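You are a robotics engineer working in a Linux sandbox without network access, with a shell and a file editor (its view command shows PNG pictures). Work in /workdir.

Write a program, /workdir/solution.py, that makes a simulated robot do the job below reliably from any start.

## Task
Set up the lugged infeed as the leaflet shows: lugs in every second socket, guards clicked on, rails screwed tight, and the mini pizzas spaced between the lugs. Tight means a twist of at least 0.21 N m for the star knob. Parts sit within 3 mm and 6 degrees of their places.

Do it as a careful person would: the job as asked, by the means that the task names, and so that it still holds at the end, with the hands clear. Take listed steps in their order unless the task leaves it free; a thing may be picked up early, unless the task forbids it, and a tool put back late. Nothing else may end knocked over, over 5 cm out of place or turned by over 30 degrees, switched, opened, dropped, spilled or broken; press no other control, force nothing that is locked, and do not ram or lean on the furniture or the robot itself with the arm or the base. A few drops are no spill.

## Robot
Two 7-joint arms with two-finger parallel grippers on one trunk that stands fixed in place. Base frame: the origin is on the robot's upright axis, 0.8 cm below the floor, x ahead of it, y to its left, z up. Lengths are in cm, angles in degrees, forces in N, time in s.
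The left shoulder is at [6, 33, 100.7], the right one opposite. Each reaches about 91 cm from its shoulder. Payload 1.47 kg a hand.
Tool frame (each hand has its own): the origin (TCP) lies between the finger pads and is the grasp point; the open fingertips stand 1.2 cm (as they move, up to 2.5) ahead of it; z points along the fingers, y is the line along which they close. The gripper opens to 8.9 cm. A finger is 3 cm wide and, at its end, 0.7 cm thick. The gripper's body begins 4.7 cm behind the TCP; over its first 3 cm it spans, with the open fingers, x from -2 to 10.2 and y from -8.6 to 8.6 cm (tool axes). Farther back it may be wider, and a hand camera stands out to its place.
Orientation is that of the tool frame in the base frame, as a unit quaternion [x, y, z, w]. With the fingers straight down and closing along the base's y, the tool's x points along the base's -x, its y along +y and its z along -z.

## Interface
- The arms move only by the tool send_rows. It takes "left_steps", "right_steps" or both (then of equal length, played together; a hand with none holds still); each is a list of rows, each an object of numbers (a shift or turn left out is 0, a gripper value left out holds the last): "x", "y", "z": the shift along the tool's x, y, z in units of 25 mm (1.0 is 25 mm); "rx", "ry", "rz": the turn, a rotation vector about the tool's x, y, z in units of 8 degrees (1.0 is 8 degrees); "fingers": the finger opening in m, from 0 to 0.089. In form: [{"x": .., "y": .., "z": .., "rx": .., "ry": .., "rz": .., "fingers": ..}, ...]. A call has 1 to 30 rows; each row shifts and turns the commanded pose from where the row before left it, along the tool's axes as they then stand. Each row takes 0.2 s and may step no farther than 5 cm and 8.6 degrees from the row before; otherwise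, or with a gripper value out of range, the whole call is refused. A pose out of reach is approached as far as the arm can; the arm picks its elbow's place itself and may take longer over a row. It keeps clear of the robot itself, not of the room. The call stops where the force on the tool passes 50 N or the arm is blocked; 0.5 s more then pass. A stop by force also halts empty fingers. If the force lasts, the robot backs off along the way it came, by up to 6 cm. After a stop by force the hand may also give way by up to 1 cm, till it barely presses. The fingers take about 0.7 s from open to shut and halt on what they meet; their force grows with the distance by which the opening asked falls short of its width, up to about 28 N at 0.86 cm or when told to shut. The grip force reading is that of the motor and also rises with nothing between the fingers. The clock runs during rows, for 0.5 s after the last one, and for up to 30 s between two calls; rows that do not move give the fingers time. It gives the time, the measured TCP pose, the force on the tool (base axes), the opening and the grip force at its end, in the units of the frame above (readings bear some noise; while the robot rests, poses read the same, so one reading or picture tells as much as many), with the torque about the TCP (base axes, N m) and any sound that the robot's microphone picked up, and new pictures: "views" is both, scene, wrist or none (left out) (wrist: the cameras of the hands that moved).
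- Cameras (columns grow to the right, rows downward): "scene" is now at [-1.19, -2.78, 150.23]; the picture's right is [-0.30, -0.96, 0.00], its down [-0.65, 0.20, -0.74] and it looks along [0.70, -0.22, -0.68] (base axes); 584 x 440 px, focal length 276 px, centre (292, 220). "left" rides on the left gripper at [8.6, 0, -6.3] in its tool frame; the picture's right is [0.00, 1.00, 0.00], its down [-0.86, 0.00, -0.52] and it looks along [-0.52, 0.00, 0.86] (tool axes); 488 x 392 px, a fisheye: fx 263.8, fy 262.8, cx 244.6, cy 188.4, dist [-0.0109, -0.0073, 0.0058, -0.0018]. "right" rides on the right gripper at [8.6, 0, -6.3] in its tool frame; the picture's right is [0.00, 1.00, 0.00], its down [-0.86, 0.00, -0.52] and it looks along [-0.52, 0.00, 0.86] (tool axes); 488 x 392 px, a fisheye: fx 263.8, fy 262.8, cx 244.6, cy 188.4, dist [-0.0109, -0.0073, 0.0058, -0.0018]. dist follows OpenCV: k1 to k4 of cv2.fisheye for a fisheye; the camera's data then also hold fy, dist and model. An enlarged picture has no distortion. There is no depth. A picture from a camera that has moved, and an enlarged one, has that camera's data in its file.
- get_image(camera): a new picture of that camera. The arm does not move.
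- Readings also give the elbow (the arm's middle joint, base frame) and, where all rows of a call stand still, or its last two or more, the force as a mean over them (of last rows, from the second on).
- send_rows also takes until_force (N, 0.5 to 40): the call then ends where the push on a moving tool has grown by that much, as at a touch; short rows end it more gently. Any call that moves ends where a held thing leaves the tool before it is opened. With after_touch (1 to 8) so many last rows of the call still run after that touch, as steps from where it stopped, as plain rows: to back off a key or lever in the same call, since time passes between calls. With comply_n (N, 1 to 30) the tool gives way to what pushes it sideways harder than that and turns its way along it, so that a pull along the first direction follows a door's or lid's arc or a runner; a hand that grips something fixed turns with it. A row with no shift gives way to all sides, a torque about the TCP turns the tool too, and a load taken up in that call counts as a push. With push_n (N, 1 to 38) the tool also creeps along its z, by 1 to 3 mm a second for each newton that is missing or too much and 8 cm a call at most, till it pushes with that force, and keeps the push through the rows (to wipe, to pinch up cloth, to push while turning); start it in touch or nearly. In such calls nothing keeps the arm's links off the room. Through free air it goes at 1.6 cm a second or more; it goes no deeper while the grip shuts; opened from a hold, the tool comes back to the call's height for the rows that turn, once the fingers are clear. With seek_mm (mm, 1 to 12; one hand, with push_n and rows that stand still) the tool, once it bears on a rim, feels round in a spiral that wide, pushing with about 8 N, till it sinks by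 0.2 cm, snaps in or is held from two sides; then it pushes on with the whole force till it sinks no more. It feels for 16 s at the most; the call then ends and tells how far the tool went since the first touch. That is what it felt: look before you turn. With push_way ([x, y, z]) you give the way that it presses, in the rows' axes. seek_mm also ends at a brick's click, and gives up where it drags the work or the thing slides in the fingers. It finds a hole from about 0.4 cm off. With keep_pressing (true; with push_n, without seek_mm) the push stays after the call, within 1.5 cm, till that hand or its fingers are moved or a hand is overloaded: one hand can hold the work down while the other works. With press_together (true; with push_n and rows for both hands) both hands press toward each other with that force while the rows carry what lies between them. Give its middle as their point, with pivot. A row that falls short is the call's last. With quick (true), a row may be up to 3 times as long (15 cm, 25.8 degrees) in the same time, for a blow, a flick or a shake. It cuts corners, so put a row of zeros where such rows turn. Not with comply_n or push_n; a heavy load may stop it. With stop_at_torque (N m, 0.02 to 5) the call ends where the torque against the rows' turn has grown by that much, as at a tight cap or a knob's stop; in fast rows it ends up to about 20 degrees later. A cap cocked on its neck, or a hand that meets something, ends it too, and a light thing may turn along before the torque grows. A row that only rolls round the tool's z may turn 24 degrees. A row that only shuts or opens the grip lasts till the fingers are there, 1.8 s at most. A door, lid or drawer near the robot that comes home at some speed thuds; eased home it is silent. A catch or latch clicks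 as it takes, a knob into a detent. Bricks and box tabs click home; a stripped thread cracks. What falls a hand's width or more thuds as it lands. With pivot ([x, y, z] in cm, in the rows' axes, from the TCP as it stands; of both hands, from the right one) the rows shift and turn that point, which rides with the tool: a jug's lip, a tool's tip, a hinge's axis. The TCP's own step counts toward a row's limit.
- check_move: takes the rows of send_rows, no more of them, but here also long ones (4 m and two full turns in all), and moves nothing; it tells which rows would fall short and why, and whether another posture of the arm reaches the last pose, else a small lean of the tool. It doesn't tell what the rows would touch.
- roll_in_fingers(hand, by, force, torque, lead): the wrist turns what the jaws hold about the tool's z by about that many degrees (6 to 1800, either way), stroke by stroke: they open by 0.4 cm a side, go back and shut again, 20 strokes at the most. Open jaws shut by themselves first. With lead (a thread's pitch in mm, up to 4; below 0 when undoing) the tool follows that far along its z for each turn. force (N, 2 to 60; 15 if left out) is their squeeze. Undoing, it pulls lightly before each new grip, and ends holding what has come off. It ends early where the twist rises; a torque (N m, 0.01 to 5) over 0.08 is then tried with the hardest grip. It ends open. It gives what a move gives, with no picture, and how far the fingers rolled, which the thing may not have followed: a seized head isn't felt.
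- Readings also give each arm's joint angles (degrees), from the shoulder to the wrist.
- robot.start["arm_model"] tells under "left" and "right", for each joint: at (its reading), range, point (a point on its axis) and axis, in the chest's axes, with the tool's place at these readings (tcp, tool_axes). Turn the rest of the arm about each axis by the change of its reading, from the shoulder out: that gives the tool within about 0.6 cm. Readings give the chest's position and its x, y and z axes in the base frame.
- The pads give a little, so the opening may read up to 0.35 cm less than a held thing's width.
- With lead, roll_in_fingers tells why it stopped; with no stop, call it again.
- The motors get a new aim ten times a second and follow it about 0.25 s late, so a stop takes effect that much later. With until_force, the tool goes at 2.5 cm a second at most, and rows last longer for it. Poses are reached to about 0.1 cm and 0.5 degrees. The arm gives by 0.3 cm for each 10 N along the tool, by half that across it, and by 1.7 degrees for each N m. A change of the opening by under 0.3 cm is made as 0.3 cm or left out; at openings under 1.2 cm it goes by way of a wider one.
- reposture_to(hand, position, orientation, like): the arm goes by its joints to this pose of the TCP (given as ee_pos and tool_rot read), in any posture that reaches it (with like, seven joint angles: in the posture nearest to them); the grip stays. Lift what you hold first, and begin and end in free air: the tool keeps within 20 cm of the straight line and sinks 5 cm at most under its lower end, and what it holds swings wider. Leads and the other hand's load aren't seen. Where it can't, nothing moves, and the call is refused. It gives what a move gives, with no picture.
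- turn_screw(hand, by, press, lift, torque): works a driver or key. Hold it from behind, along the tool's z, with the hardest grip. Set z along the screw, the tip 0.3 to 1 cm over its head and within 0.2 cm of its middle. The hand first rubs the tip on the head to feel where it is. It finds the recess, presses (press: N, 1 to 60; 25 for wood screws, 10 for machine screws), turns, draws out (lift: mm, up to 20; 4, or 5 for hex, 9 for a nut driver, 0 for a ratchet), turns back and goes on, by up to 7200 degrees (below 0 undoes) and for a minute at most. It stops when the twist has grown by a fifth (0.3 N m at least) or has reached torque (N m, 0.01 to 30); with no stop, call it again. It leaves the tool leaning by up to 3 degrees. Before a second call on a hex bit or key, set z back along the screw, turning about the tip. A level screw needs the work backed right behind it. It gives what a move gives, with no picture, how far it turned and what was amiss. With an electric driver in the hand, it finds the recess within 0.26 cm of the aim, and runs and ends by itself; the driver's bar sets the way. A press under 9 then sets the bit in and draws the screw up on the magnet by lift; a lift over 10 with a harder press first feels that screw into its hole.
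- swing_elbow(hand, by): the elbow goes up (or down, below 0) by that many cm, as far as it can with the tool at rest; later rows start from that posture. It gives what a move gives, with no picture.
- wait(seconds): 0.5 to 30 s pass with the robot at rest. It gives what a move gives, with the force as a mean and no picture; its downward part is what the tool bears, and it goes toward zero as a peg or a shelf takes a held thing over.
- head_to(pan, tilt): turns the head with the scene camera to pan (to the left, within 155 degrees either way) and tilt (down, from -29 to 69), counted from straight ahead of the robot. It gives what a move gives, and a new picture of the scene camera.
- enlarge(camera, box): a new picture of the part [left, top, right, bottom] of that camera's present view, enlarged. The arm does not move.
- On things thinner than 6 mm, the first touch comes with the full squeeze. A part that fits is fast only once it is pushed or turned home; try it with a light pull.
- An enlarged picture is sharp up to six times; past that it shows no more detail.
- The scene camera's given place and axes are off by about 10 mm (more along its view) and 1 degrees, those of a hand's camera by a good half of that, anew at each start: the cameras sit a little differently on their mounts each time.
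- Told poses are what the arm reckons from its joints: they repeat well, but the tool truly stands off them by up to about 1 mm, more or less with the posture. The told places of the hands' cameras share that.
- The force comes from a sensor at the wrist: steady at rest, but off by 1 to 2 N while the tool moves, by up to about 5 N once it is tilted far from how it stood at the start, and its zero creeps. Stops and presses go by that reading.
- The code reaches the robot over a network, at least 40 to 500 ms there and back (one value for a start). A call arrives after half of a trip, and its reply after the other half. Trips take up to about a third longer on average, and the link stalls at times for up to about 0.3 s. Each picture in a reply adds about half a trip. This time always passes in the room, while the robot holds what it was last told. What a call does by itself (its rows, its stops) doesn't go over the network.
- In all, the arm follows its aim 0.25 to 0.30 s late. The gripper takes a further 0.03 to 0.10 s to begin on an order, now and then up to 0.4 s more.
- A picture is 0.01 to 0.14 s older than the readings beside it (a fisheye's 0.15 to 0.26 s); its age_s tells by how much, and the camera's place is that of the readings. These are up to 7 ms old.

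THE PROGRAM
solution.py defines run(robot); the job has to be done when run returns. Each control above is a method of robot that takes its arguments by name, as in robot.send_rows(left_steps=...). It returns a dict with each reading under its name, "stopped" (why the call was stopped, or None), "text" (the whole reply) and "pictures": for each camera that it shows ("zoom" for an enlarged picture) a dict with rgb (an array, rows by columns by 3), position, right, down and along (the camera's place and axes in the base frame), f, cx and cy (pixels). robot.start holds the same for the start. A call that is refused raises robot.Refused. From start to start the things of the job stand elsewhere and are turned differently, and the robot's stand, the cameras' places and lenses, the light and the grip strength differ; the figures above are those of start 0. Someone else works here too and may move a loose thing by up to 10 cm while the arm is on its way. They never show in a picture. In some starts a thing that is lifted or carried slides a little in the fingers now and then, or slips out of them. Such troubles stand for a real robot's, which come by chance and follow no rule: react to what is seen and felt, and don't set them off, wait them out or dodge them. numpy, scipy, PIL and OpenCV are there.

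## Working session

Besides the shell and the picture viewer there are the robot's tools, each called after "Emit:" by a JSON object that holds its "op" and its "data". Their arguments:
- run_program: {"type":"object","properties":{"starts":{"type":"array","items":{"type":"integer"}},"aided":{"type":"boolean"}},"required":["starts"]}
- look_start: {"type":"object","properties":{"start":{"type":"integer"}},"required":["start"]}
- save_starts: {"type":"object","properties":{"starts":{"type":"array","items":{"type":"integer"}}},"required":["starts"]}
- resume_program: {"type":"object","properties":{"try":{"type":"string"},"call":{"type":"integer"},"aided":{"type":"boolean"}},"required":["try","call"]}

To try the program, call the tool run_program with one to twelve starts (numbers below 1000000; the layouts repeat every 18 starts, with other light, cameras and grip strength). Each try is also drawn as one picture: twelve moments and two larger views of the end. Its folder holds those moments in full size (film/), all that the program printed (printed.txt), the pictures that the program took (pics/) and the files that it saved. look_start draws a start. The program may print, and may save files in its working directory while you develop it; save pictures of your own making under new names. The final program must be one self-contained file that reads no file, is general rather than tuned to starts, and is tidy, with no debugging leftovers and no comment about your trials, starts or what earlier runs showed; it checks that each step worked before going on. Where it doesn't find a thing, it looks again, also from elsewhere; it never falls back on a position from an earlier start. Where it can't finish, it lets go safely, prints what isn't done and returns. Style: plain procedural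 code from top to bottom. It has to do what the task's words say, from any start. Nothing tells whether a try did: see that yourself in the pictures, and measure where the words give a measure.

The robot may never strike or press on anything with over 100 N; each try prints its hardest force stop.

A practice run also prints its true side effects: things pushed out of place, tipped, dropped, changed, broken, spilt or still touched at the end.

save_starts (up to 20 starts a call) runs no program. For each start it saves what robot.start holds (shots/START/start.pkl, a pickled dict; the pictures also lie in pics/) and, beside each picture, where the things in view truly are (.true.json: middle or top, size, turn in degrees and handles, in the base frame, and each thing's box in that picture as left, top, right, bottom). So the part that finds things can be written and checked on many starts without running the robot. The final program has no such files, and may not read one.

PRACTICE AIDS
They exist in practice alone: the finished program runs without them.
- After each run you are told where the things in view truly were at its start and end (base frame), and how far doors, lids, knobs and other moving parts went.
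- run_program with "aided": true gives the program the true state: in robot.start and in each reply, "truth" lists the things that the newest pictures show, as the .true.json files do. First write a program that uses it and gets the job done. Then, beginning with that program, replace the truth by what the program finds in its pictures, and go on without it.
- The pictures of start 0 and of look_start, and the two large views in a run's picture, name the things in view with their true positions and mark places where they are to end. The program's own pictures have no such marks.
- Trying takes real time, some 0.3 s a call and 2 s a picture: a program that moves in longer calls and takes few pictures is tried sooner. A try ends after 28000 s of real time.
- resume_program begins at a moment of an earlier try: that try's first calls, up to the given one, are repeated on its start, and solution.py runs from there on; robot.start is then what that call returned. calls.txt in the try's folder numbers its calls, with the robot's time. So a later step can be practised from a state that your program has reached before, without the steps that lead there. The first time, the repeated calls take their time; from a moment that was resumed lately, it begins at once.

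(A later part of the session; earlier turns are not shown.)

```bash
cd /workdir && cat src/e_plan.py src/f_handle.py
```

```text
# ---------------------------------------------------------------- choosing grasps

HEADINGS = np.arange(0, 360, 15)
PITCHES = (0, 4, -4, 8, -8, 12, -12, 16, -16, 22, -22, 30, -30, 38, -38, 52, 60)
NUDGES = ((0, 0, 0), (0.6, 0, 0), (-0.6, 0, 0), (0, 0, 0.35))
STYLES = list(product(PITCHES, NUDGES))


def grasp_of(kind, heading, pitch, nudge):
    """How the tool holds a part from a heading in the part's frame, or None if it can't."""
    slant = ahead = 1.5 * np.sin(np.radians(pitch))
    if kind.righted and heading % 180 == 0:
        width, room, tips, ahead = kind.width, 1.2, max(kind.middle - 0.25 - abs(slant), 0.25), 0
    elif pitch > 40:
        return None
    elif kind is LUG and heading % 180 == 90:
        width, room, tips = 1.0, 1.3, 2.6
    elif kind is GUARD and heading % 90 == 0:
        width, room, tips = 4.0 if heading % 180 else 5.0, 1.2, 0.5
    elif kind is KNOB:
        width, room, tips = 3.08, 1.3, 1.35
    elif kind is PIZZA:
        width, room, tips = 5.4, 0.5, 0.3
    else:
        return None
    pose = tool_pose((ahead, 0, tips + abs(slant)), 0, lean(pitch, 0)) @ frame((0, 0, -tip_ahead(width)))
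    return SimpleNamespace(pose=upright((0, 0, 0), heading) @ shifted(pose, nudge), width=width, opening=width + room)


@cache
def gripper_points(opening):
    """Points all over the lower faces of the gripper."""
    steps = [np.linspace(0, 1, count)[:, None] for count in (5, 9)]
    points = []
    for solid in gripper_solids(opening):
        corners = solid[np.lexsort(solid.T)]
        a, b, c, _ = corners[-4:]
        share = steps[int(norm(b - a) > 5)]
        points += [a + share * (b - a) + across * (c - a) for across in share]
        points += [low + share * (high - low) for low, high in zip(corners[-4:], corners[:4])]
    return np.concatenate(points)


def bulk(kind):
    """Points all through a part."""
    solids = kind.solids + {"lug": [PEG], "knob": [HUB]}.get(kind.name, []) * (not kind.righted)
    corners = np.concatenate(solids)
    grid = box(*np.linspace(corners.min(0) + 0.05, corners.max(0) - 0.05, 9).T)
    return grid[np.any([Delaunay(solid).find_simplex(grid) >= 0 for solid in solids], axis=0)]


def obstacles(job, but=None):
    """All that stands on the table, as columns: pose, half size, corner radius, top."""
    columns = [(np.eye(4), BED_HALF, 0, DECK_Z)] + job.fixtures
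    for x, y in product((-1, 1), repeat=2):
        columns += [(upright((x * STUD_X, y * STUD_Y, 0)), (0, 0), 0.4, STUD_TOP),
                    (upright((x * 26, y * 9, 0)), (2, 1.3), 0, TABLE_Z + 0.8),
                    (upright((x * BLOCK_X, y, 0)), (1.65, 1.15), 0, 1.5)]
    for part in job.parts:
        if part is not but:
            points = apply(part.pose, np.concatenate(part.kind.solids))
            centre, size, yaw = cv2.minAreaRect(np.float32(points[:, :2]))
            radius = min(size) / 2 * part.kind.round
            half = np.maximum(np.array(size) / 2, part.kind is RAIL) - radius
            columns.append((upright((*centre, 0), yaw), half, radius, points[:, 2].max()))
    return columns


def obstacles_near(job, part, pose):
    return [column for column in obstacles(job, part)
            if distance(column[0], pose) < 14 + max(column[1])]


def clearance(columns, points):
    """How far sideways the points (bed frame) stay from all columns that are as high as they."""
    least = 5.0 if points[:, 2].min() > TABLE_Z else -1.0
    for pose, half, radius, top in columns:
        low = points[points[:, 2] < top + 0.2, :2]
        if len(low):
            gaps = np.abs((low - pose[:2, 3]) @ pose[:2, :2]) - half
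            least = min(least, norm(np.maximum(gaps, 0), axis=1).min() - radius)
    return least


def effort(arm, tool, hover=HOVER):
    """How awkward it is for an arm to work with the tool at a pose in the bed frame."""
    pose = arm.bed @ tool
    if tilt_of(pose) < 115 or not reaches(arm, pose, raised(pose, hover)):
        return np.inf
    roll = abs(wrap(heading_and_swing(pose)[0] - outward(arm, pose[:3, 3])))
    cramped = norm((apply(pose, (0, 0, -WRIST_BACK)) - arm.shoulder)[:2]) < 17
    return np.inf if roll > 165 or cramped else roll / 30


def grasp_costs(job, part, pose):
    """The cost of holding the part at a pose, by arm, heading and style."""
    columns = obstacles_near(job, part, pose)
    costs = np.full((len(job.arms), len(HEADINGS), len(STYLES)), np.inf)
    for (h, heading), (p, style) in product(enumerate(HEADINGS), enumerate(STYLES)):
        grasp = grasp_of(part.kind, heading, *style)
        efforts = np.array([effort(arm, pose @ grasp.pose) if grasp else np.inf for arm in job.arms])
        if efforts.min() < np.inf:
            room = clearance(columns, apply(pose @ grasp.pose, gripper_points(grasp.opening)))
            if room > 0.15:
                costs[:, h, p] = efforts + 40 * max(0, 0.8 - room)
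    return costs


def strokes_of(costs):
    """How far a knob can be turned clockwise from each centred grasp, in whole lobes."""
    free = np.cumprod([np.roll(np.isfinite(costs), k, axis=1) for k in range(1, 21)], axis=0)
    return free.sum(0) // 4 * 60 * [not any(nudge) for _, nudge in STYLES]


def best_leg(job, kind, start_costs, end, end_costs):
    """The cheapest way for one hand to take a part and set it down at the end pose."""
    own = [abs(pitch) * (1 + (kind is PIZZA)) + 20 * any(nudge) for pitch, nudge in STYLES]
    own = own + np.abs(wrap(HEADINGS, 60))[:, None] * (kind is KNOB)
    shifts = range(0, len(HEADINGS), 1 if kind.round else kind.symmetry // 15)
    totals = np.array([start_costs + own + np.roll(end_costs, -k, axis=1) for k in shifts])
    s, a, h, p = np.unravel_index(totals.argmin(), totals.shape)
    return SimpleNamespace(cost=totals.min(), arm=job.arms[a], grasp=grasp_of(kind, HEADINGS[h], *STYLES[p]),
                           end=end @ upright((0, 0, 0), 15 * shifts[s]), final=False,
                           index=(a, (h + shifts[s]) % len(HEADINGS), p))


def stopovers(job, part, kind):
    """Free places where a part can wait, lying as a kind, for the other hand or another grasp."""
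    if kind.righted:
        places = [upright((x, y, z), yaw) for x, (y, z), yaw in
                  product((-21, -8, 0, 8, 21), ((-5.3, DECK_Z), (FRONT_Y, TABLE_Z)), (0, 180))]
    else:
        places = {"lug": [upright((x, 0, LUG_SEAT)) for x in (0, -10, 10)],
                  "guard": [upright((x, -5.3, DECK_Z), 90) for x in (-8, 0, 8)],
                  "knob": [upright((x, -STUD_Y, DECK_Z)) for x in (-8, 0, 8)],
                  "pizza": [upright((x, FRONT_Y, TABLE_Z)) for x in (0, -10, 10)]}[kind.name]
    columns, body = obstacles(job, part)[1:], np.concatenate(kind.solids) * 0.9 + 0.1 * UP
    return [place for place in places if clearance(columns, apply(place, body)) > 0]


def cheapest(legs):
    return min(legs, key=lambda leg: leg.cost, default=SimpleNamespace(cost=np.inf))


def righting_leg(job, part, start):
    """The leg that stands a fallen part up, once it has been laid out where that can be done."""
    kind = part.kind
    ends = [place @ upright((0, 0, 0), yaw) @ inv(kind.fall) for place in stopovers(job, part, kind.righted)
            for yaw in range(0, 360, 180 if kind.righted is LUG else 90)]
    ends = [(end, grasp_costs(job, part, end)) for end in ends]

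    def onward(costs):
        return cheapest(best_leg(job, kind, costs, *end) for end in ends)

    if part.placed and onward(start).cost < np.inf:
        return onward(start)
    legs = []
    for place in stopovers(job, part, kind):
        middle = grasp_costs(job, part, place)
        legs.append(best_leg(job, kind, start, place, middle))
        legs[-1].cost += onward(middle).cost + 0.2 * distance(place, part.pose)
    return cheapest(legs)


def route(job, part, goal, failures=0):
    """The next leg of a part's way: straight to the goal, or to a stopover.

    After failures, the grasps are shuffled more and more, so that the same one isn't tried forever.
    """
    start = grasp_costs(job, part, part.pose)
    start += job.random.uniform(0, 20 * max(failures - 1, 0), start.shape)
    if part.kind.righted:
        return righting_leg(job, part, start)
    end = grasp_costs(job, part, goal)
    strokes = strokes_of(end)
    if part.kind is KNOB:
        end = np.where(strokes > 0, end + 2000 / np.maximum(strokes, 1), np.inf)
    best = best_leg(job, part.kind, start, goal, end)
    best.final, best.stroke = True, strokes[best.index]
    for place in stopovers(job, part, part.kind) if best.cost > end.min() + 35 else ():
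        middle = grasp_costs(job, part, place)
        leg = best_leg(job, part.kind, start, place, middle)
        leg.cost += 25 + best_leg(job, part.kind, middle, goal, end).cost - 2 * min(middle.min(), 30)
        if leg.cost < best.cost - 100 * part.placed * best.final:
            best = leg
    return best


def any_grasp(job, part):
    """An arm and a grasp, out of many random ones, that get a good piece of a part between the pads."""
    columns, points = obstacles_near(job, part, part.pose), apply(part.pose, bulk(part.kind))
    options = []
    for heading, tilt, toward, ahead, depth in job.random.uniform(
            (0, 0, 0, -2.2, -2), (360, 35, 360, 2.2, 1.2), (12000, 5)):
        tips = tool_pose(points.mean(0), heading, lean(tilt, toward)) @ frame((ahead, 0, depth))
        x, y, z = apply(inv(tips), points).T
        between = y[(np.abs(x) < 1.5) & (z < 0)]
        askew = np.degrees(np.arccos(np.abs(tips[:3, 1] @ part.pose[:3, :3]).max()))
        if len(between) > 0.12 * len(points) and askew < 35:
            opening = round(np.ptp(between) + 0.9, 1)
            tool = tips @ frame((0, between.min() + np.ptp(between) / 2, -tip_ahead(opening - 1)))
            room = clearance(columns, apply(tool, gripper_points(opening)))
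            cost = askew + 0.3 * tilt - 80 * len(between) / len(points) - 100 * min(room, 0.3)
            grasp = SimpleNamespace(pose=inv(part.pose) @ tool, width=None, opening=opening)
            options += [SimpleNamespace(arm=arm, grasp=grasp, cost=cost + effort(arm, tool))
                        for arm in job.arms if room > 0]
    return cheapest(options)


# ---------------------------------------------------------------- handling the small parts

def inspect(job, arm, part):
    """Measures a part again from close by, or from right above where it doesn't show well so."""
    for moving in (part.kind is PIZZA and on_bed(part.pose), True):
        if moving:
            hover_over(arm, part.pose[:3, 3] * (1, 1.2, 0), 17)
        view = look_closely(arm, surroundings(arm, part, 1))
        view = masked(job, view, arm.bed, part.pose[2, 3])
        quality, pose = measure([view], part.kind, arm.bed @ part.pose)
        if quality > 0.55:
            part.pose = inv(arm.bed) @ pose
            return
    raise Mishap(f"the {part.kind.name} is not where it was")


def close_on(arm, width, opening=0.0):
    """Shuts the fingers on a part that keeps them this far apart, where that is known."""
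    grip(arm, opening)
    arm.width, arm.gripped_at = width or max(arm.opening, 1.2), arm.aim
    check_hold(arm)


def release(arm, opening):
    arm.width = None
    grip(arm, opening)


def squared(held, kind):
    """A part's pose in the tool frame once the jaws have centred it and turned it square."""
    turn = 0 if kind is PIZZA else wrap(bearing(held[1, :3]) - 90, 60 if kind is KNOB else 90)
    return shifted(held @ upright((0, 0, 0), turn), (0, -held[1, 3], 0))


def pick(job, arm, part, grasp):
    """Takes hold of a part; gives its pose in the tool frame."""
    hover = grasp.pose @ frame((0, 0, -HOVER))
    opening = grasp.opening + 0.6 * (part.kind is PIZZA and not on_bed(part.pose))
    go(arm, within_reach(arm, arm.bed @ part.pose @ hover), opening)
    inspect(job, arm, part)
    pose = arm.bed @ part.pose
    go(arm, pose @ hover, opening)
    if not move(arm, pose @ grasp.pose, 0.4, until_force=6):
        raise Mishap("the fingers met something")
    close_on(arm, *((PIZZA_GRIP, PIZZA_GRIP) if part.kind is PIZZA else (grasp.width, 0)))
    return squared(inv(arm.pose) @ pose, part.kind)


def carry(job, arm, part, held, tool):
    """Lifts the held part and brings it over a pose of the tool, rising only where it has to.

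    A pizza goes along the open table in front of the infeed rather than over the lugs.
    """
    if not move(arm, raised(arm.aim, 3), 0.5, until_force=15):
        raise Mishap(f"the {part.kind.name} is stuck")
    corners = [tool]
    if part.kind is PIZZA and not on_bed(part.pose):
        corners[:0] = [shifted(tool, apply(arm.bed, (x, FRONT_Y, 0)) - tool[:3, 3])
                       for x in (part.pose[0, 3], (inv(arm.bed) @ tool)[0, 3])]
    poses = line(arm.aim, corners[0], 2, wrist_spin(arm, corners[0]))
    poses += [pose for a, b in zip(corners, corners[1:]) for pose in line(a, b, 2)]
    points = np.r_[apply(held, bulk(part.kind)), gripper_points(arm.width)]
    columns = obstacles(job, part) + [(np.eye(4), np.add(BED_HALF, (4, 0)), 0, 1.5)] * (part.kind is LUG)
    way = [arm.aim]
    for pose in poses:
        pose, rise = raised(pose, way[-1][2, 3] - pose[2, 3]), 0
        while clearance(columns, apply(inv(arm.bed) @ pose, points) + (rise - 1.1) * UP) < 1.2:
            rise += 0.3
        way += line(way[-1], raised(way[-1], rise), 1.2) * (rise > 0) + [raised(pose, rise)]
    follow(arm, way[1:])


def lower(arm, tool, force=4, beyond=0.25):
    """Lowers the tool until what it holds bears on something; gives its height over the pose."""
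    move(arm, raised(tool, -beyond), 0.15, until_force=force)
    return arm.pose[2, 3] - tool[2, 3]


def feel_in(arm, tool, rim, slack, force, turns=(0,)):
    """Taps around a pose until the held part sinks past a rim this high above it.

    The taps lie on a grid of shifts and turns, and follow the place that went deepest.
    A touch above the rim shows that the part has slid down in the fingers.
    """
    untried = list(product(range(-5, 6), range(-5, 6), turns))
    best, lowest, slid = np.zeros(3), np.inf, 0.0
    if not move(arm, raised(tool, rim + 1.4), 0.45, until_force=8):
        raise Mishap("something is in the way")
    for _ in range(40):
        untried.sort(key=lambda trial: norm(trial - best) + 0.2 * norm(trial) + 0.01 * trial[1])
        trial = np.array(untried.pop(0))
        place = shifted(turned(tool, 0.4 * trial[2] * UP, tool[:3, 3]), arm.bed[:3, :2] @ trial[:2] * 0.13)
        settle(arm, raised(place, arm.aim[2, 3] - tool[2, 3]))
        height = lower(arm, place, force)
        slid = np.clip(height - rim - 0.1, slid, 1.0)
        if height < slack + slid:
            return
        if height < lowest - 0.06:
            best, lowest = trial, height
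        move(arm, raised(place, rim + slid + 0.5))
    raise Mishap("the part did not go in")


def let_go(arm, opening):
    release(arm, opening)
    move(arm, arm.aim @ frame((0, 0, -HOVER)), 1.5)


def has_clicked(arm):
    return "snap" in arm.sounds or "click" in arm.sounds


def press_guard(arm, guard):
    """Presses a guard down with the fingertips, harder and harder, until it clicks."""
    tool = fingertips_on(arm, apply(arm.bed @ guard, (0, 0, 2)), 2)
    grip(arm, 2)
    travel(arm, raised(tool, 2), CARRY_HEIGHT)
    if lower(arm, tool) > 0.7:
        raise Mishap("the guard is not over its block")
    for force in (16, 23, 30, 38, 38):
        if not has_clicked(arm):
            send(arm, [arm.aim] * 12, push_n=force, push_way=(-tool[2, :3]).tolist())
    move(arm, raised(arm.aim, HOVER), 1)
    if not has_clicked(arm):
        raise Mishap("the guard did not click")
    grip(arm, 6.2)


def twist(arm, axis, angle, step=23.9, **options):
    """Turns the tool about an upright axis; an upright tool turns about its own."""
    leaning = norm(heading_and_swing(arm.aim)[1]) > 1.5
    count = int(np.ceil(abs(angle) / (min(step, 8.4) if leaning else step)))
    return send(arm, [turned(arm.aim, a * UP, axis) if leaning else arm.aim @ upright((0, 0, 0), -a)
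                      for a in np.linspace(0, angle, count + 1)[1:]], **options)


def held_twist(arm):
    """The mean of several readings of the torque with which the knob resists."""
    return np.mean([arm.robot.wait(seconds=0.5)[arm.name + "_torque"][2] for _ in range(6)])


def start_thread(arm, rest, axis):
    """Turns the held knob on the tip of its stud, here and there, until it resists a light pull."""
    for trial in sorted(product(range(-2, 3), repeat=2), key=norm):
        shift = arm.bed[:3, :2] @ trial * 0.15
        move(arm, shifted(rest, shift + (arm.aim[2, 3] - rest[2, 3]) * UP))
        lower(arm, shifted(rest, shift), 3, 0.4)
        move(arm, raised(arm.aim, -0.2))
        pressed = arm.aim
        twist(arm, axis + shift, -60, 8)
        if not move(arm, raised(arm.aim, 1.1), 0.1, until_force=7):
            move(arm, raised(arm.aim, pressed[2, 3] - arm.aim[2, 3]))
            return
        twist(arm, axis + shift, 60)
    raise Mishap("the knob did not catch the thread")


def screw_knob(arm, leg):
    """Screws the held knob down its stud, stroke by stroke, and in small steps once it resists.

    It is done when the twist reads TIGHT, or has read SNUG and the lobes push the pads apart.
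    """
    tool, axis = arm.bed @ leg.end @ leg.grasp.pose, (arm.bed @ leg.end)[:3, 3]
    strokes, careful, best, narrowest = 0, 0, 0.0, arm.opening
    while strokes * leg.stroke < 9 * 360:
        done = (heading_and_swing(tool)[0] - heading_and_swing(arm.aim)[0] + 20) % 360 - 20
        if done > leg.stroke - 2:
            strokes += 1
            release(arm, leg.grasp.opening)
            twist(arm, axis, done)
            settle(arm, raised(tool, max(0, KNOB_TRAVEL - THREAD_PITCH * strokes * leg.stroke / 360)))
            close_on(arm, leg.grasp.width)
            move(arm, raised(arm.aim, -0.15))
            narrowest = min(narrowest, arm.opening)
        elif careful:
            twist(arm, axis, -4, 2)
            careful, best = careful - 1, max(best, held_twist(arm))
            if best > TIGHT or (best > SNUG and arm.opening > narrowest + 0.13):
                return
        elif not twist(arm, axis, done - leg.stroke, 23.9 if (strokes + 1) * leg.stroke < 1700 else 8,
                       stop_at_torque=0.12):
            careful = 15
    raise Mishap("the knob did not get tight")


def put(job, arm, part, held, leg):
    """Carries the held part to the leg's end, and fits it there or sets it down."""
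    kind, end, tool = part.kind, leg.end, arm.bed @ leg.end @ inv(held)
    if kind.round:
        tool = arm.bed @ end @ leg.grasp.pose
        tool = shifted(tool, (arm.bed @ end - tool @ held)[:3, 3])
    if tilt_of(end) > 45:
        kind, end, held = kind.righted, end @ kind.fall, held @ kind.fall
    to_screw = kind is KNOB and leg.final
    if to_screw and distance(part.pose, end) < 0.6 and not move(arm, raised(arm.aim, 1), 0.1, until_force=7):
        move(arm, arm.gripped_at)
    else:
        if kind is not PIZZA or distance(part.pose, end) > 0.6:
            carry(job, arm, part, held, tool)
        arm.sounds = ""
        if kind is LUG:
            feel_in(arm, tool, -LUG_SEAT, 0.7, 10)
        elif kind is GUARD and leg.final:
            feel_in(arm, tool, 0.9, 0.6, 10)
        elif to_screw:
            move(arm, raised(tool, KNOB_TRAVEL + 1.2), 0.4, until_force=4)
            start_thread(arm, raised(tool, KNOB_TRAVEL), (arm.bed @ end)[:3, 3])
        elif move(arm, raised(tool, 0.8), 0.4, until_force=4):
            settle(arm, raised(tool, 0.8))
            lower(arm, tool, 3, 0.1 if kind is PIZZA else 0.4)
    if to_screw:
        screw_knob(arm, leg)
    part.kind, part.placed = kind, True
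    part.pose = upright(end[:3, 3], yaw_of(inv(arm.bed) @ arm.pose @ held))
    let_go(arm, leg.grasp.opening)
    if kind is GUARD and leg.final:
        press_guard(arm, end)


def dislodge(job, arm, part, grasp):
    """Pinches a part that lies awkwardly and lays it, anyhow, on the open table."""
    columns = obstacles(job, part)
    place = max(box(np.arange(-30, 31), (FRONT_Y,), (TABLE_Z + 0.1,)), key=lambda spot: (
        clearance(columns, spot[None]) - norm(apply(arm.bed, spot) - arm.shoulder) / 50))
    held = pick(job, arm, part, grasp)
    lowest = apply(part.pose, bulk(part.kind))[:, 2].min()
    shift = place - (*part.pose[:2, 3], lowest)
    tool = shifted(arm.aim, arm.bed[:3, :3] @ shift)
    carry(job, arm, part, held, tool)
    lower(arm, within_reach(arm, tool), 3, 1.5)
    let_go(arm, arm.opening + 1.5)
    part.pose = shifted(part.pose, shift)


def slide_pizza(arm, pizza):
    """Draws a pizza to the middle between two lugs, with the shut fingertips lightly on its top."""
    top = apply(pizza.pose, (0, 0, 1.7))
    start, end = (fingertips_on(arm, apply(arm.bed, place), 0)
                  for place in (top, (np.clip(round(top[0], -1), -20, 20), 0, top[2])))
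    go(arm, raised(start, HOVER), 0)
    move(arm, raised(start, -0.6), 0.1, until_force=2)
    move(arm, raised(end, arm.aim[2, 3] - end[2, 3]), 0.15, push_n=2.5, until_force=4)
    move(arm, raised(arm.aim, HOVER), 1)


def set_down(arm):
    """Takes whatever the hand still holds back to where it was gripped, and lets go."""
    if holds(arm):
        with suppress(Mishap, arm.robot.Refused):
            if distance(arm.aim, arm.gripped_at) > 1 and move(arm, raised(arm.aim, 2.5), 0.3, until_force=10):
                travel(arm, within_reach(arm, raised(arm.gripped_at, 2)), 7, 2)
        arm.width = None
        move(arm, raised(arm.aim, TABLE_Z + 2 - (inv(arm.bed) @ arm.aim)[2, 3]), 0.2, until_force=3)
    let_go(arm, max(arm.opening + 1.2, 2.3))


def look_again(job, part):
    """Forgets how a part lay, and looks for it where it was last known to be."""
    forget(job, part)
    job.astray = part
    job.ghosts = [ghost for ghost in job.ghosts if distance(ghost.pose, part.pose) > 8]
    note_parts(job, *look_down(job, *part.pose[:2, 3]))


def break_off(arm, part, trouble):
    """Frees the hand after a mishap; a part that slipped out is taken to be under it."""
    print(f"Trying again, since {trouble}.")
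    if arm.width is not None and not holds(arm):
        part.pose = inv(arm.bed) @ arm.pose @ inv(arm.gripped_at) @ arm.bed @ part.pose
    set_down(arm)


def recover(job, arm, part, trouble):
    break_off(arm, part, trouble)
    look_again(job, part)


def free(job, part):
    """Moves a part that no usual grasp gets at."""
    arm = nearest_arm(job, part.pose[:3, 3])
    try:
        if part.kind is PIZZA and on_bed(part.pose):
            slide_pizza(arm, part)
        elif part.kind is not PIZZA and (way := any_grasp(job, part)).cost < np.inf:
            arm = way.arm
            dislodge(job, arm, part, way.grasp)
        look_again(job, part)
    except (Mishap, job.robot.Refused) as trouble:
        recover(job, arm, part, trouble)


def fit(job, kind, goal, topping=None):
    """Brings a part of a kind to its goal and checks that it sits there."""
    failures = 0
    for _ in range(20):
        part = find(job, kind, goal, topping)
        leg = route(job, part, goal, failures)
        if leg.cost == np.inf:
            if part.stuck or on_bed(part.pose):
                free(job, part)
            part.stuck = True
            continue
        try:
            put(job, leg.arm, part, pick(job, leg.arm, part, leg.grasp), leg)
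            inspect(job, leg.arm, part)
        except (Mishap, job.robot.Refused) as trouble:
            failures += 1
            recover(job, leg.arm, part, trouble)
            continue
        if leg.final and distance(part.pose, goal) < (0.2 if kind is PIZZA else 0.4):
            part.pose, part.fitted = goal, True
            for other in job.parts:
                other.stuck = False
            return part
    raise Unfinished(f"a {kind.name} could not be fitted")
```

```bash
cd /workdir && cat src/d_parts.py; ls runs/034_start66 runs/034_start66/pics | head -30; cat dev/t_vv.py
```

```text
# ---------------------------------------------------------------- finding the parts

def rings(*profile, middle=(0, 0)):
    """Points on a round body, given as pairs of radius and height."""
    angles = np.radians(np.arange(0, 360, 15))
    return np.array([(middle[0] + radius * np.cos(a), middle[1] + radius * np.sin(a), z)
                     for radius, z in profile for a in angles])


def channels(plan):
    return cv2.split(cv2.GaussianBlur(plan.rgb, (0, 0), max(0.6, 0.04 * plan.scale)) + 5)


def blueness(red, green, blue):
    """Like the four that follow: a field that falls at the part's edge, and the part's pixels."""
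    return 10 * np.log((blue + 20) / (red + 20)), (blue > 1.65 * red) & (blue > 1.33 * green)


def yellowness(red, green, blue):
    yellow = (green > 1.4 * blue) & (green > blue + 30) & (np.abs(red / green - 1.16) < 0.22)
    return 12 * np.minimum(np.log((red + 10) / (blue + 10)), 1.0), yellow


def greenness(red, green, blue):
    return (green - red) / 7, (green > 1.27 * red) & (green > 1.12 * blue) & (blue > 0.95 * red)


def brownness(red, green, blue):
    baked = (np.maximum(red, green) > 1.35 * blue) & (red > 0.95 * blue)
    return 8 * np.log((red + 20) / (blue + 20)), ndimage.binary_fill_holes(baked)


def blackness(red, green, blue):
    warmth = np.log(red / blue)
    field = 20 * np.clip(warmth, -0.22, -0.04) - 12 * np.log(green + blue + 20)
    return field, (blue < 125) & (np.abs(warmth + 0.07) < 0.17)


def knob_spots(plan):
    """The pixels that are darker or less blue than all that lies a knob's radius around them."""
    red, green, blue = channels(plan)
    x, y = np.meshgrid(*[np.arange(-2.5 * plan.scale, 2.5 * plan.scale + 1) / plan.scale] * 2)
    away = np.hypot(x, y) + 1e-6
    ring = np.exp(-((away - 1.55) / 0.3) ** 2)
    scores = 0
    for field in (-12 * np.log(green + blue + 20), 80 * np.clip(np.log(red / blue), -0.22, -0.02)):
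        slopes = [cv2.Sobel(field, -1, *order, scale=plan.scale / 8) for order in ((1, 0), (0, 1))]
        size = np.hypot(*slopes) + 4
        scores += np.maximum(0, sum(cv2.filter2D(slope / size, -1, -way / away * ring / ring.sum())
                                    for slope, way in zip(slopes, (x, y))))
    return (scores > 0.22) & (scores == ndimage.maximum_filter(scores, 2 * plan.scale))


def make_kind(name, colour, solids, levels, symmetry, good, plain=None):
    """A kind of part.

    levels: the heights at which it may rest, the usual one first.
    good: the quality of fit from which it counts as seen.
    plain: the contrast that its top stays under and its underside passes.
    """
    return SimpleNamespace(name=name, colour=colour, solids=solids, levels=levels, symmetry=symmetry,
                           good=good, plain=plain, round=symmetry < 180, righted=None, flipped=False)


def toppled(kind, width, height, yaw=0, angle=90, underside=(), plain=None):
    """The kind as it lies after falling over, to be gripped across a width at its former height."""
    solids = [*kind.solids, *underside]
    fall = frame(turn=(0, angle, 0)) @ upright((0, 0, -height), yaw)
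    middle = -apply(fall, np.concatenate(solids))[:, 2].min()
    fall = raised(fall, middle)
    fallen = make_kind(kind.name, kind.colour, [apply(fall, solid) for solid in solids],
                       (TABLE_Z, BOARD_Z, TRAY_Z, DECK_Z), 360, kind.good, plain)
    fallen.righted, fallen.flipped = kind, bool(kind.righted)
    fallen.fall, fallen.width, fallen.middle = fall, width, middle
    return fallen


BLADE = np.r_[box(0.5, 1.3, (1.5, 4.48)), box(0.4, 1.4, (1.5, 4.48)), box(0.4, 1.3, (1.4, 4.58))]
PEG = np.r_[box(0.47, 0.69, (0.2, 1.5)), box(0.3, 0.62, (0,))]
STRIP = np.r_[box(22.0, (-0.2, 0.6), (1.5,)), box(22.0, (0.6,), (0.3,))]
LOBES = np.concatenate([rings((0.67, 1.42), (0.75, 1.67), (0.75, 2.45), (0.58, 2.7), middle=(x, 0))
                        for x in (-0.9, 0.9)])
STAR = [apply(upright((0, 0, 0), yaw), LOBES) for yaw in (0, 60, 120)]
HUB = rings((0.96, 0), (0.96, 1.5))
CRUST = rings((2.7, 0.2), (2.7, 1.2), (2.5, 1.7))

LUG = make_kind("lug", blueness, [BLADE], (TRAY_Z + LUG_SEAT, LUG_SEAT, DECK_Z, TABLE_Z), 180, 0.25)
GUARD = make_kind("guard", yellowness, [box(2.0, 2.5, (0, 2.0))], (TABLE_Z, BOARD_Z, TRAY_Z, DECK_Z), 180, 0.45, 1.3)
RAIL = make_kind("rail", greenness, [STRIP], (DECK_Z, TABLE_Z), 360, 0.5)
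KNOB = make_kind("knob", blackness, STAR, (TABLE_Z, BOARD_Z, TRAY_Z, DECK_Z), 60, 0.6, 2.2)
PIZZA = make_kind("pizza", brownness, [CRUST], (BOARD_Z, TABLE_Z, DECK_Z, 1.8), 15, 0.55)
KINDS = [LUG, GUARD, KNOB, PIZZA]
LYING_GUARD = toppled(GUARD, 5.0, 1.0)
LYING_KNOB = toppled(KNOB, 3.08, 2.05, angle=82, underside=[HUB])
LYING_LUG = toppled(LUG, 1.0, 3.3, 90, underside=[PEG])
FALLEN = [toppled(LUG, 2.8, 3.3, underside=[PEG]), LYING_LUG,
          LYING_GUARD, toppled(GUARD, 4.0, 1.0, 90), toppled(LYING_GUARD, 5.0, 2.0, plain=GUARD.plain),
          LYING_KNOB, toppled(LYING_KNOB, 3.08, LYING_KNOB.middle, angle=98, plain=KNOB.plain),
          toppled(LYING_LUG, 1.0, LYING_LUG.middle)]
COUNTS = {"lug": 6, "guard": 2, "rail": 2, "knob": 4, "pizza": 5}
LOOKOUTS = [(-39, -4), (-36, -14), (-18, -14), (0, -14), (18, -14), (36, -14), (42, -1),
            (-24, 17), (24, 17), (-34, 19), (34, 19), (-52, -6), (54, -6), (-20, 0), (0, 0), (20, 0)]


def bounds(kind):
    points = np.concatenate(kind.solids)
    return points.min(0), points.max(0)


def side_up_suits(view, kind, pose):
    """Whether the face that is up looks as it should: a top is plain, an underside is not."""
    shades = colours_at(view, pose, rings(*[(r, bounds(kind)[1][2]) for r in (0.1, 0.3, 0.45, 0.7, 0.85)])
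                        * (*bounds(kind)[1][:2], 1)).sum(1)
    dark, light = np.percentile(shades, (8, 92))
    return kind.plain is None or (light > kind.plain * dark) == kind.flipped


def measure(views, kind, guess, spreads=(1, 1, 20)):
    """Refines a part's pose; gives the fit's quality, from 0 to 1, and the pose.

    The spreads tell how far x, y and the turn may be off; three more also free the height and the tilt.
    """
    low, high = bounds(kind)
    middle = apply(guess, (low + high) / 2)
    half = np.maximum(high - low, high[2] - low[2])[:2] / 2 + 2.5
    plans = [plan_view(view, upright(middle, yaw_of(guess)), half, 12 if kind is RAIL else 24) for view in views]
    plans = [plan for plan in plans if plan.hidden[silhouette(plan, kind.solids, guess)].mean() < 0.45]
    if len(plans) <= len(views) / 2:
        return 0.0, guess
    for plan in plans:
        plan.field, plan.coloured = kind.colour(*channels(plan))

    def place(change):
        x, y, turn, z, *tilt = np.r_[change, 0, 0, 0][:6]
        return shifted(turned(guess, (*tilt, turn * (kind is not PIZZA)), middle), (x, y, z))

    share, pose = fit_outline(plans, kind.solids, place, spreads, 0.3 if kind is PIZZA else 0.15)
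    shown = np.concatenate([plan.coloured[silhouette(plan, kind.solids, pose) & ~plan.hidden] for plan in plans])
    return share * min(1, (1.5 if kind.flipped else 1.25) * shown.sum() / max(len(shown), 100)), pose


def blobs(view, kind, height):
    """Rough poses, at the height of their middles, of what looks like parts of a kind."""
    low, high = bounds(kind)
    plan = plan_view(view, upright((*view.pose[:2, 3], height)), (22, 22), 6)
    _, coloured = kind.colour(*channels(plan))
    if kind.name == "knob":
        coloured = knob_spots(plan) & (cv2.blur(np.float32(coloured), (15, 15)) > 0.55)
    labels, count = ndimage.label(coloured & ~plan.hidden)
    for label in range(1, count + 1):
        pixels = np.argwhere(labels == label)[:, ::-1]
        centre, (width, depth), angle = cv2.minAreaRect(np.float32(pixels))
        size = len(pixels) / plan.scale ** 2 / np.prod((high - low)[:2])
        if kind.name == "knob" or 0.4 < size < 5:
            yield upright(point_at(plan, *centre), angle + 90 * (width > depth))


def colours_at(view, pose, points):
    return sample(view.rgb, project(view, apply(pose, points))[None])[0]


def topping_of(view, pizza):
    red, green, _ = colours_at(view, pizza, rings((0.6, 1.7), (1.1, 1.7), (1.6, 1.7))).T
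    return "spinach" if np.sum(green > 1.1 * red) > np.sum(red > 1.4 * green) else "pepperoni"


def masked(job, view, bed, level):
    """The view without the fitted parts, and for what lies on the table without the bed."""
    hidden = view.hidden.copy()
    for part in job.parts:
        if part.fitted and part.kind is not RAIL:
            hidden |= silhouette(view, part.kind.solids, bed @ part.pose, 1)
    if level < LUG_SEAT - 0.5:
        deck = [box((x, x + 3.1), BED_HALF[1], (DECK_Z,)) for x in np.arange(-31, 30, 3.1)]
        hidden |= silhouette(view, deck, bed, 1)
    return SimpleNamespace(**{**vars(view), "hidden": hidden})


def may_rest(job, kind, pose):
    """Whether a pose is at a level that suits what lies under it."""
    if on_bed(pose):
        return pose[2, 3] > LUG_SEAT - 0.1
    ground = max([TABLE_Z] + [top for place, half, _, top in job.fixtures
                              if np.all(np.abs((inv(place) @ pose)[:2, 3]) < half)])
    in_tray = kind is LUG and ground != BOARD_Z and abs(pose[2, 3] - LUG.levels[0]) < 0.1
    return pose[1, 3] > TABLE_EDGE and (in_tray or abs(pose[2, 3] - ground) < 0.1)


def parts_in(job, view, bed, kind, level):
    """The parts of a kind that a view from above shows at a level, with poses in the bed frame.

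    One that has gone astray may lie anyhow, so a poor fit will do, but it stays doubtful.
    """
    view, middle = masked(job, view, bed, level), np.mean(bounds(kind), axis=0)
    for blob in blobs(view, kind, bed[2, 3] + level + middle[2]):
        if not may_rest(job, kind, raised(inv(bed) @ blob, -middle[2])):
            continue
        square = yaw_of(bed) - yaw_of(blob)
        turns = {"lug": (0, square), "guard": (0, 90), "knob": (0, 20, 40), "pizza": (square,)}[kind.name]
        if kind.righted and not kind.flipped:
            turns = range(0, 360, 60 if kind.name == "knob" else 90)
        quality, pose = max((measure([view], kind, blob @ upright((0, 0, 0), turn) @ frame(-middle))
                             for turn in turns), key=lambda fit: fit[0])
        doubtful = is_astray(job, kind)
        if quality > (0.15 if doubtful and kind.name != "knob" else kind.good - 0.1 * doubtful):
            yield SimpleNamespace(kind=kind, pose=inv(bed) @ pose, quality=quality, doubtful=doubtful,
                                  topping=topping_of(view, pose) if kind is PIZZA else None,
                                  fitted=False, placed=False, stuck=False)


def is_astray(job, kind):
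    return job.astray is not None and job.astray.kind.name == kind.name


def distance(pose, other):
    return norm(pose[:2, 3] - other[:2, 3])


def nearest_arm(job, place):
    return min(job.arms, key=lambda arm: norm(apply(arm.bed, place) - arm.shoulder))


def hover_over(arm, place, height, tilt=25):
    """Brings the hand's camera over a place, or as near as it gets: any view is of some use."""
    with suppress(Mishap, arm.robot.Refused):
        go(arm, viewpoint(arm, place, height, tilt=tilt), FULL_OPENING)


def look_down(job, x, y):
    arm = nearest_arm(job, (x, y, 0))
    hover_over(arm, (x, y, 0), 25 if on_bed(frame((x, y, 0))) else 22)
    return look(arm), arm.bed


def is_same(part, other):
    return (part.kind.name == other.kind.name and on_bed(part.pose) == on_bed(other.pose)
            and distance(part.pose, other.pose) < 2.9)


def note_parts(job, view, bed):
    """Brings the list of parts up to date with a view from above.

    Once a part has gone astray, its kind is also looked for on other surfaces and fallen over.
    """
    seen = [part for kind in KINDS + FALLEN for level in kind.levels
            if is_astray(job, kind) or (level == kind.levels[0] and not kind.righted)
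            for part in parts_in(job, view, bed, kind, level)]
    older = [part for part in job.parts if not part.fitted and distance(part.pose, inv(bed) @ view.pose) > 5]
    job.parts = [part for part in job.parts if part.fitted]
    for part in sorted(seen + older, key=lambda part: (part.doubtful, -part.quality)):
        others = job.parts + job.ghosts * part.doubtful
        if not any(is_same(part, other) for other in others):
            job.parts.append(part)


def note_board(job, view, bed):
    """Notes the blue board on which the pizzas wait."""
    plan = plan_view(view, upright((*view.pose[:2, 3], bed[2, 3] + BOARD_Z)), (25, 25), 4)
    red, _, blue = channels(plan)
    labels, count = ndimage.label((blue > 1.6 * red) & ~plan.hidden)
    for label in range(1, count + 1):
        centre, size, angle = cv2.minAreaRect(np.float32(np.argwhere(labels == label)[:, ::-1]))
        if min(size) > 10 * plan.scale:
            job.fixtures.append((inv(bed) @ upright(point_at(plan, *centre), angle),
                                 np.array(size) / 2 / plan.scale, 0, BOARD_Z))


def surroundings(arm, part, margin):
    low, high = bounds(part.kind)
    return apply(arm.bed @ part.pose, box(*zip(low - margin, high + margin)))


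def is_possible(kind, pose):
    """Whether a part at this pose keeps out of the table and of the bed's frame."""
    x, y, z = apply(pose, np.concatenate([*kind.solids, [(0, 0, 0)]])).T
    over_frame = (np.abs(x) < BED_HALF[0] - 0.5) & (np.abs(np.abs(y) - 5.5) < 2.5)
    return np.all(z > np.where(over_frame, DECK_Z, TABLE_Z) - 0.7)


def best_posture(views, bed, part):
    """The quality, the pose and the way of lying with which a part suits several views best."""
    def fit_from(kind, guess, spreads=(1, 1, 20)):
        quality, pose = measure(views, kind, guess, spreads)
        quality *= is_possible(kind, inv(bed) @ pose) * (1 if side_up_suits(views[0], kind, pose) else 0.6)
        return quality, inv(bed) @ pose, kind

    middle = apply(bed @ part.pose, np.mean(bounds(part.kind), axis=0))
    fits = [fit_from(part.kind, bed @ part.pose)]
    for kind in KINDS + FALLEN:
        if kind.name == part.kind.name:
            turns = (0,) if kind is PIZZA else range(0, 180 if kind.flipped else kind.symmetry, 30)
            leans = [(0, 0, 0)] + [lean(25, way) for way in range(0, 360, 60) if kind is PIZZA]
            for turn, tilt, lift in product(turns, leans, (-1, 0, 1)):
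                guess = frame(middle + lift * UP, tilt) @ upright((0, 0, 0), yaw_of(bed @ part.pose) + turn)
                fits.append(fit_from(kind, guess @ frame(-np.mean(bounds(kind), axis=0)), (1, 1, 20, 1, 20, 20)))
    quality, pose, kind = best = max(fits, key=lambda fit: fit[0] - tilt_of(fit[1]) / 400)
    half_height = np.mean(bounds(kind), axis=0)[2]
    x, y, z = apply(pose, (0, 0, half_height)) - half_height * UP
    level = min(kind.levels, key=lambda level: abs(level - z))
    flat = fit_from(kind, bed @ upright((x, y, level), yaw_of(pose)))
    return flat if abs(level - z) < 0.5 and tilt_of(pose) < 25 and flat[0] > quality - 0.1 else best


def examine(job, part, least):
    """Looks at a doubtful part from three sides, to see whether it is one and how it lies."""
    arm, views = nearest_arm(job, part.pose[:3, 3]), []
    away = -1 if part.pose[1, 3] < 4 else 1
    for aside in ((0, 0), (-6, 4 * away), (6, 4 * away)):
        hover_over(arm, (*part.pose[:2, 3] + aside, 0), 17)
        view = look_closely(arm, surroundings(arm, part, 2))
        views.append(masked(job, view, arm.bed, part.pose[2, 3]))
    quality, pose, kind = best_posture(views, arm.bed, part)
    found = SimpleNamespace(kind=kind, pose=pose)
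    if quality > least and not any(is_same(found, other) for other in job.parts if not other.doubtful):
        part.kind, part.pose, part.doubtful = kind, pose, False
    else:
        job.ghosts.append(part)
        forget(job, part)


def forget(job, part):
    job.parts = [other for other in job.parts if other is not part]


def on_bed(pose):
    return bool(np.all(np.abs(pose[:2, 3]) < BED_HALF))


def sort_out(job, kind, least):
    """Examines the doubtful parts of a kind, the likeliest first; gives the parts that are sure."""
    while True:
        parts = [part for part in job.parts if part.kind.name == kind.name]
        sure = [part for part in parts if not part.doubtful]
        if len(sure) >= min(len(parts), COUNTS[kind.name]):
            job.parts = [part for part in job.parts if not part.doubtful]
            return sure
        examine(job, max(parts, key=lambda part: (part.doubtful, part.quality)), least)


def find(job, kind, goal, topping=None):
    """The loose part of a kind that suits a goal best; searches the table if some are missing.

    Parts on the bed are in the way and come first, those that no hand got at come last.
    """
    usual = {"lug": (-39, -4), "pizza": (42, -1)}.get(kind.name, (goal[0, 3], -99))
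    start = job.astray.pose[:2, 3] if is_astray(job, kind) else usual
    for least in (0.66, 0.6, 0.5):
        for looks, spot in enumerate(sorted(LOOKOUTS, key=lambda spot: norm(np.subtract(spot, start)))):
            parts = sort_out(job, kind, least)
            loose = [part for part in parts if part.topping == topping and not part.fitted]
            if loose and (len(parts) >= COUNTS[kind.name] or not is_astray(job, kind) or looks > 3):
                return min(loose, key=lambda part: (part.stuck, not on_bed(part.pose), distance(part.pose, goal)))
            note_parts(job, *look_down(job, *spot))
        job.ghosts = []
        if not is_astray(job, kind):
            job.astray = SimpleNamespace(kind=kind, pose=goal)
    raise Unfinished(f"a {kind.name} was not found")
runs/034_start66:
calls.txt
film
film.png
job115.pkl
job132.pkl
job152.pkl
job171.pkl
job188.pkl
job206.pkl
job222.pkl
job237.pkl
job247.pkl
job263.pkl
job277.pkl
job286.pkl
job300.pkl
job309.pkl
job323.pkl
job332.pkl
job345.pkl
job354.pkl
job357.pkl
job366.pkl
job390.pkl
job399.pkl
job402.pkl
job411.pkl
job414.pkl
job423.pkl
# t_vv.py run:call,call run:call ...
exec(open('/workdir/dev/env.py').read())
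ims=[]
for a in sys.argv[1:]:
    run,ns=a.split(':'); V=views(run)
    for n in map(int,ns.split(',')):
        k=min(V,key=lambda k:abs(k-n)); v=view_of(V[k]); im=np.clip(v.rgb,0,255).astype(np.uint8).copy()
        im=cv2.resize(im,(round(im.shape[1]*392/im.shape[0]),392)); cv2.putText(im,f'{run[-2:]}:{k}',(5,20),0,.7,(255,0,255),2); ims.append(im)
W=max(i.shape[1] for i in ims); ims=[np.pad(i,((0,0),(0,W-i.shape[1]),(0,0))) for i in ims]
while len(ims)%3: ims.append(ims[0]*0)
cv2.imwrite('/workdir/dev/o.png',np.vstack([np.hstack(ims[i:i+3]) for i in range(0,len(ims),3)])[...,::-1])
```

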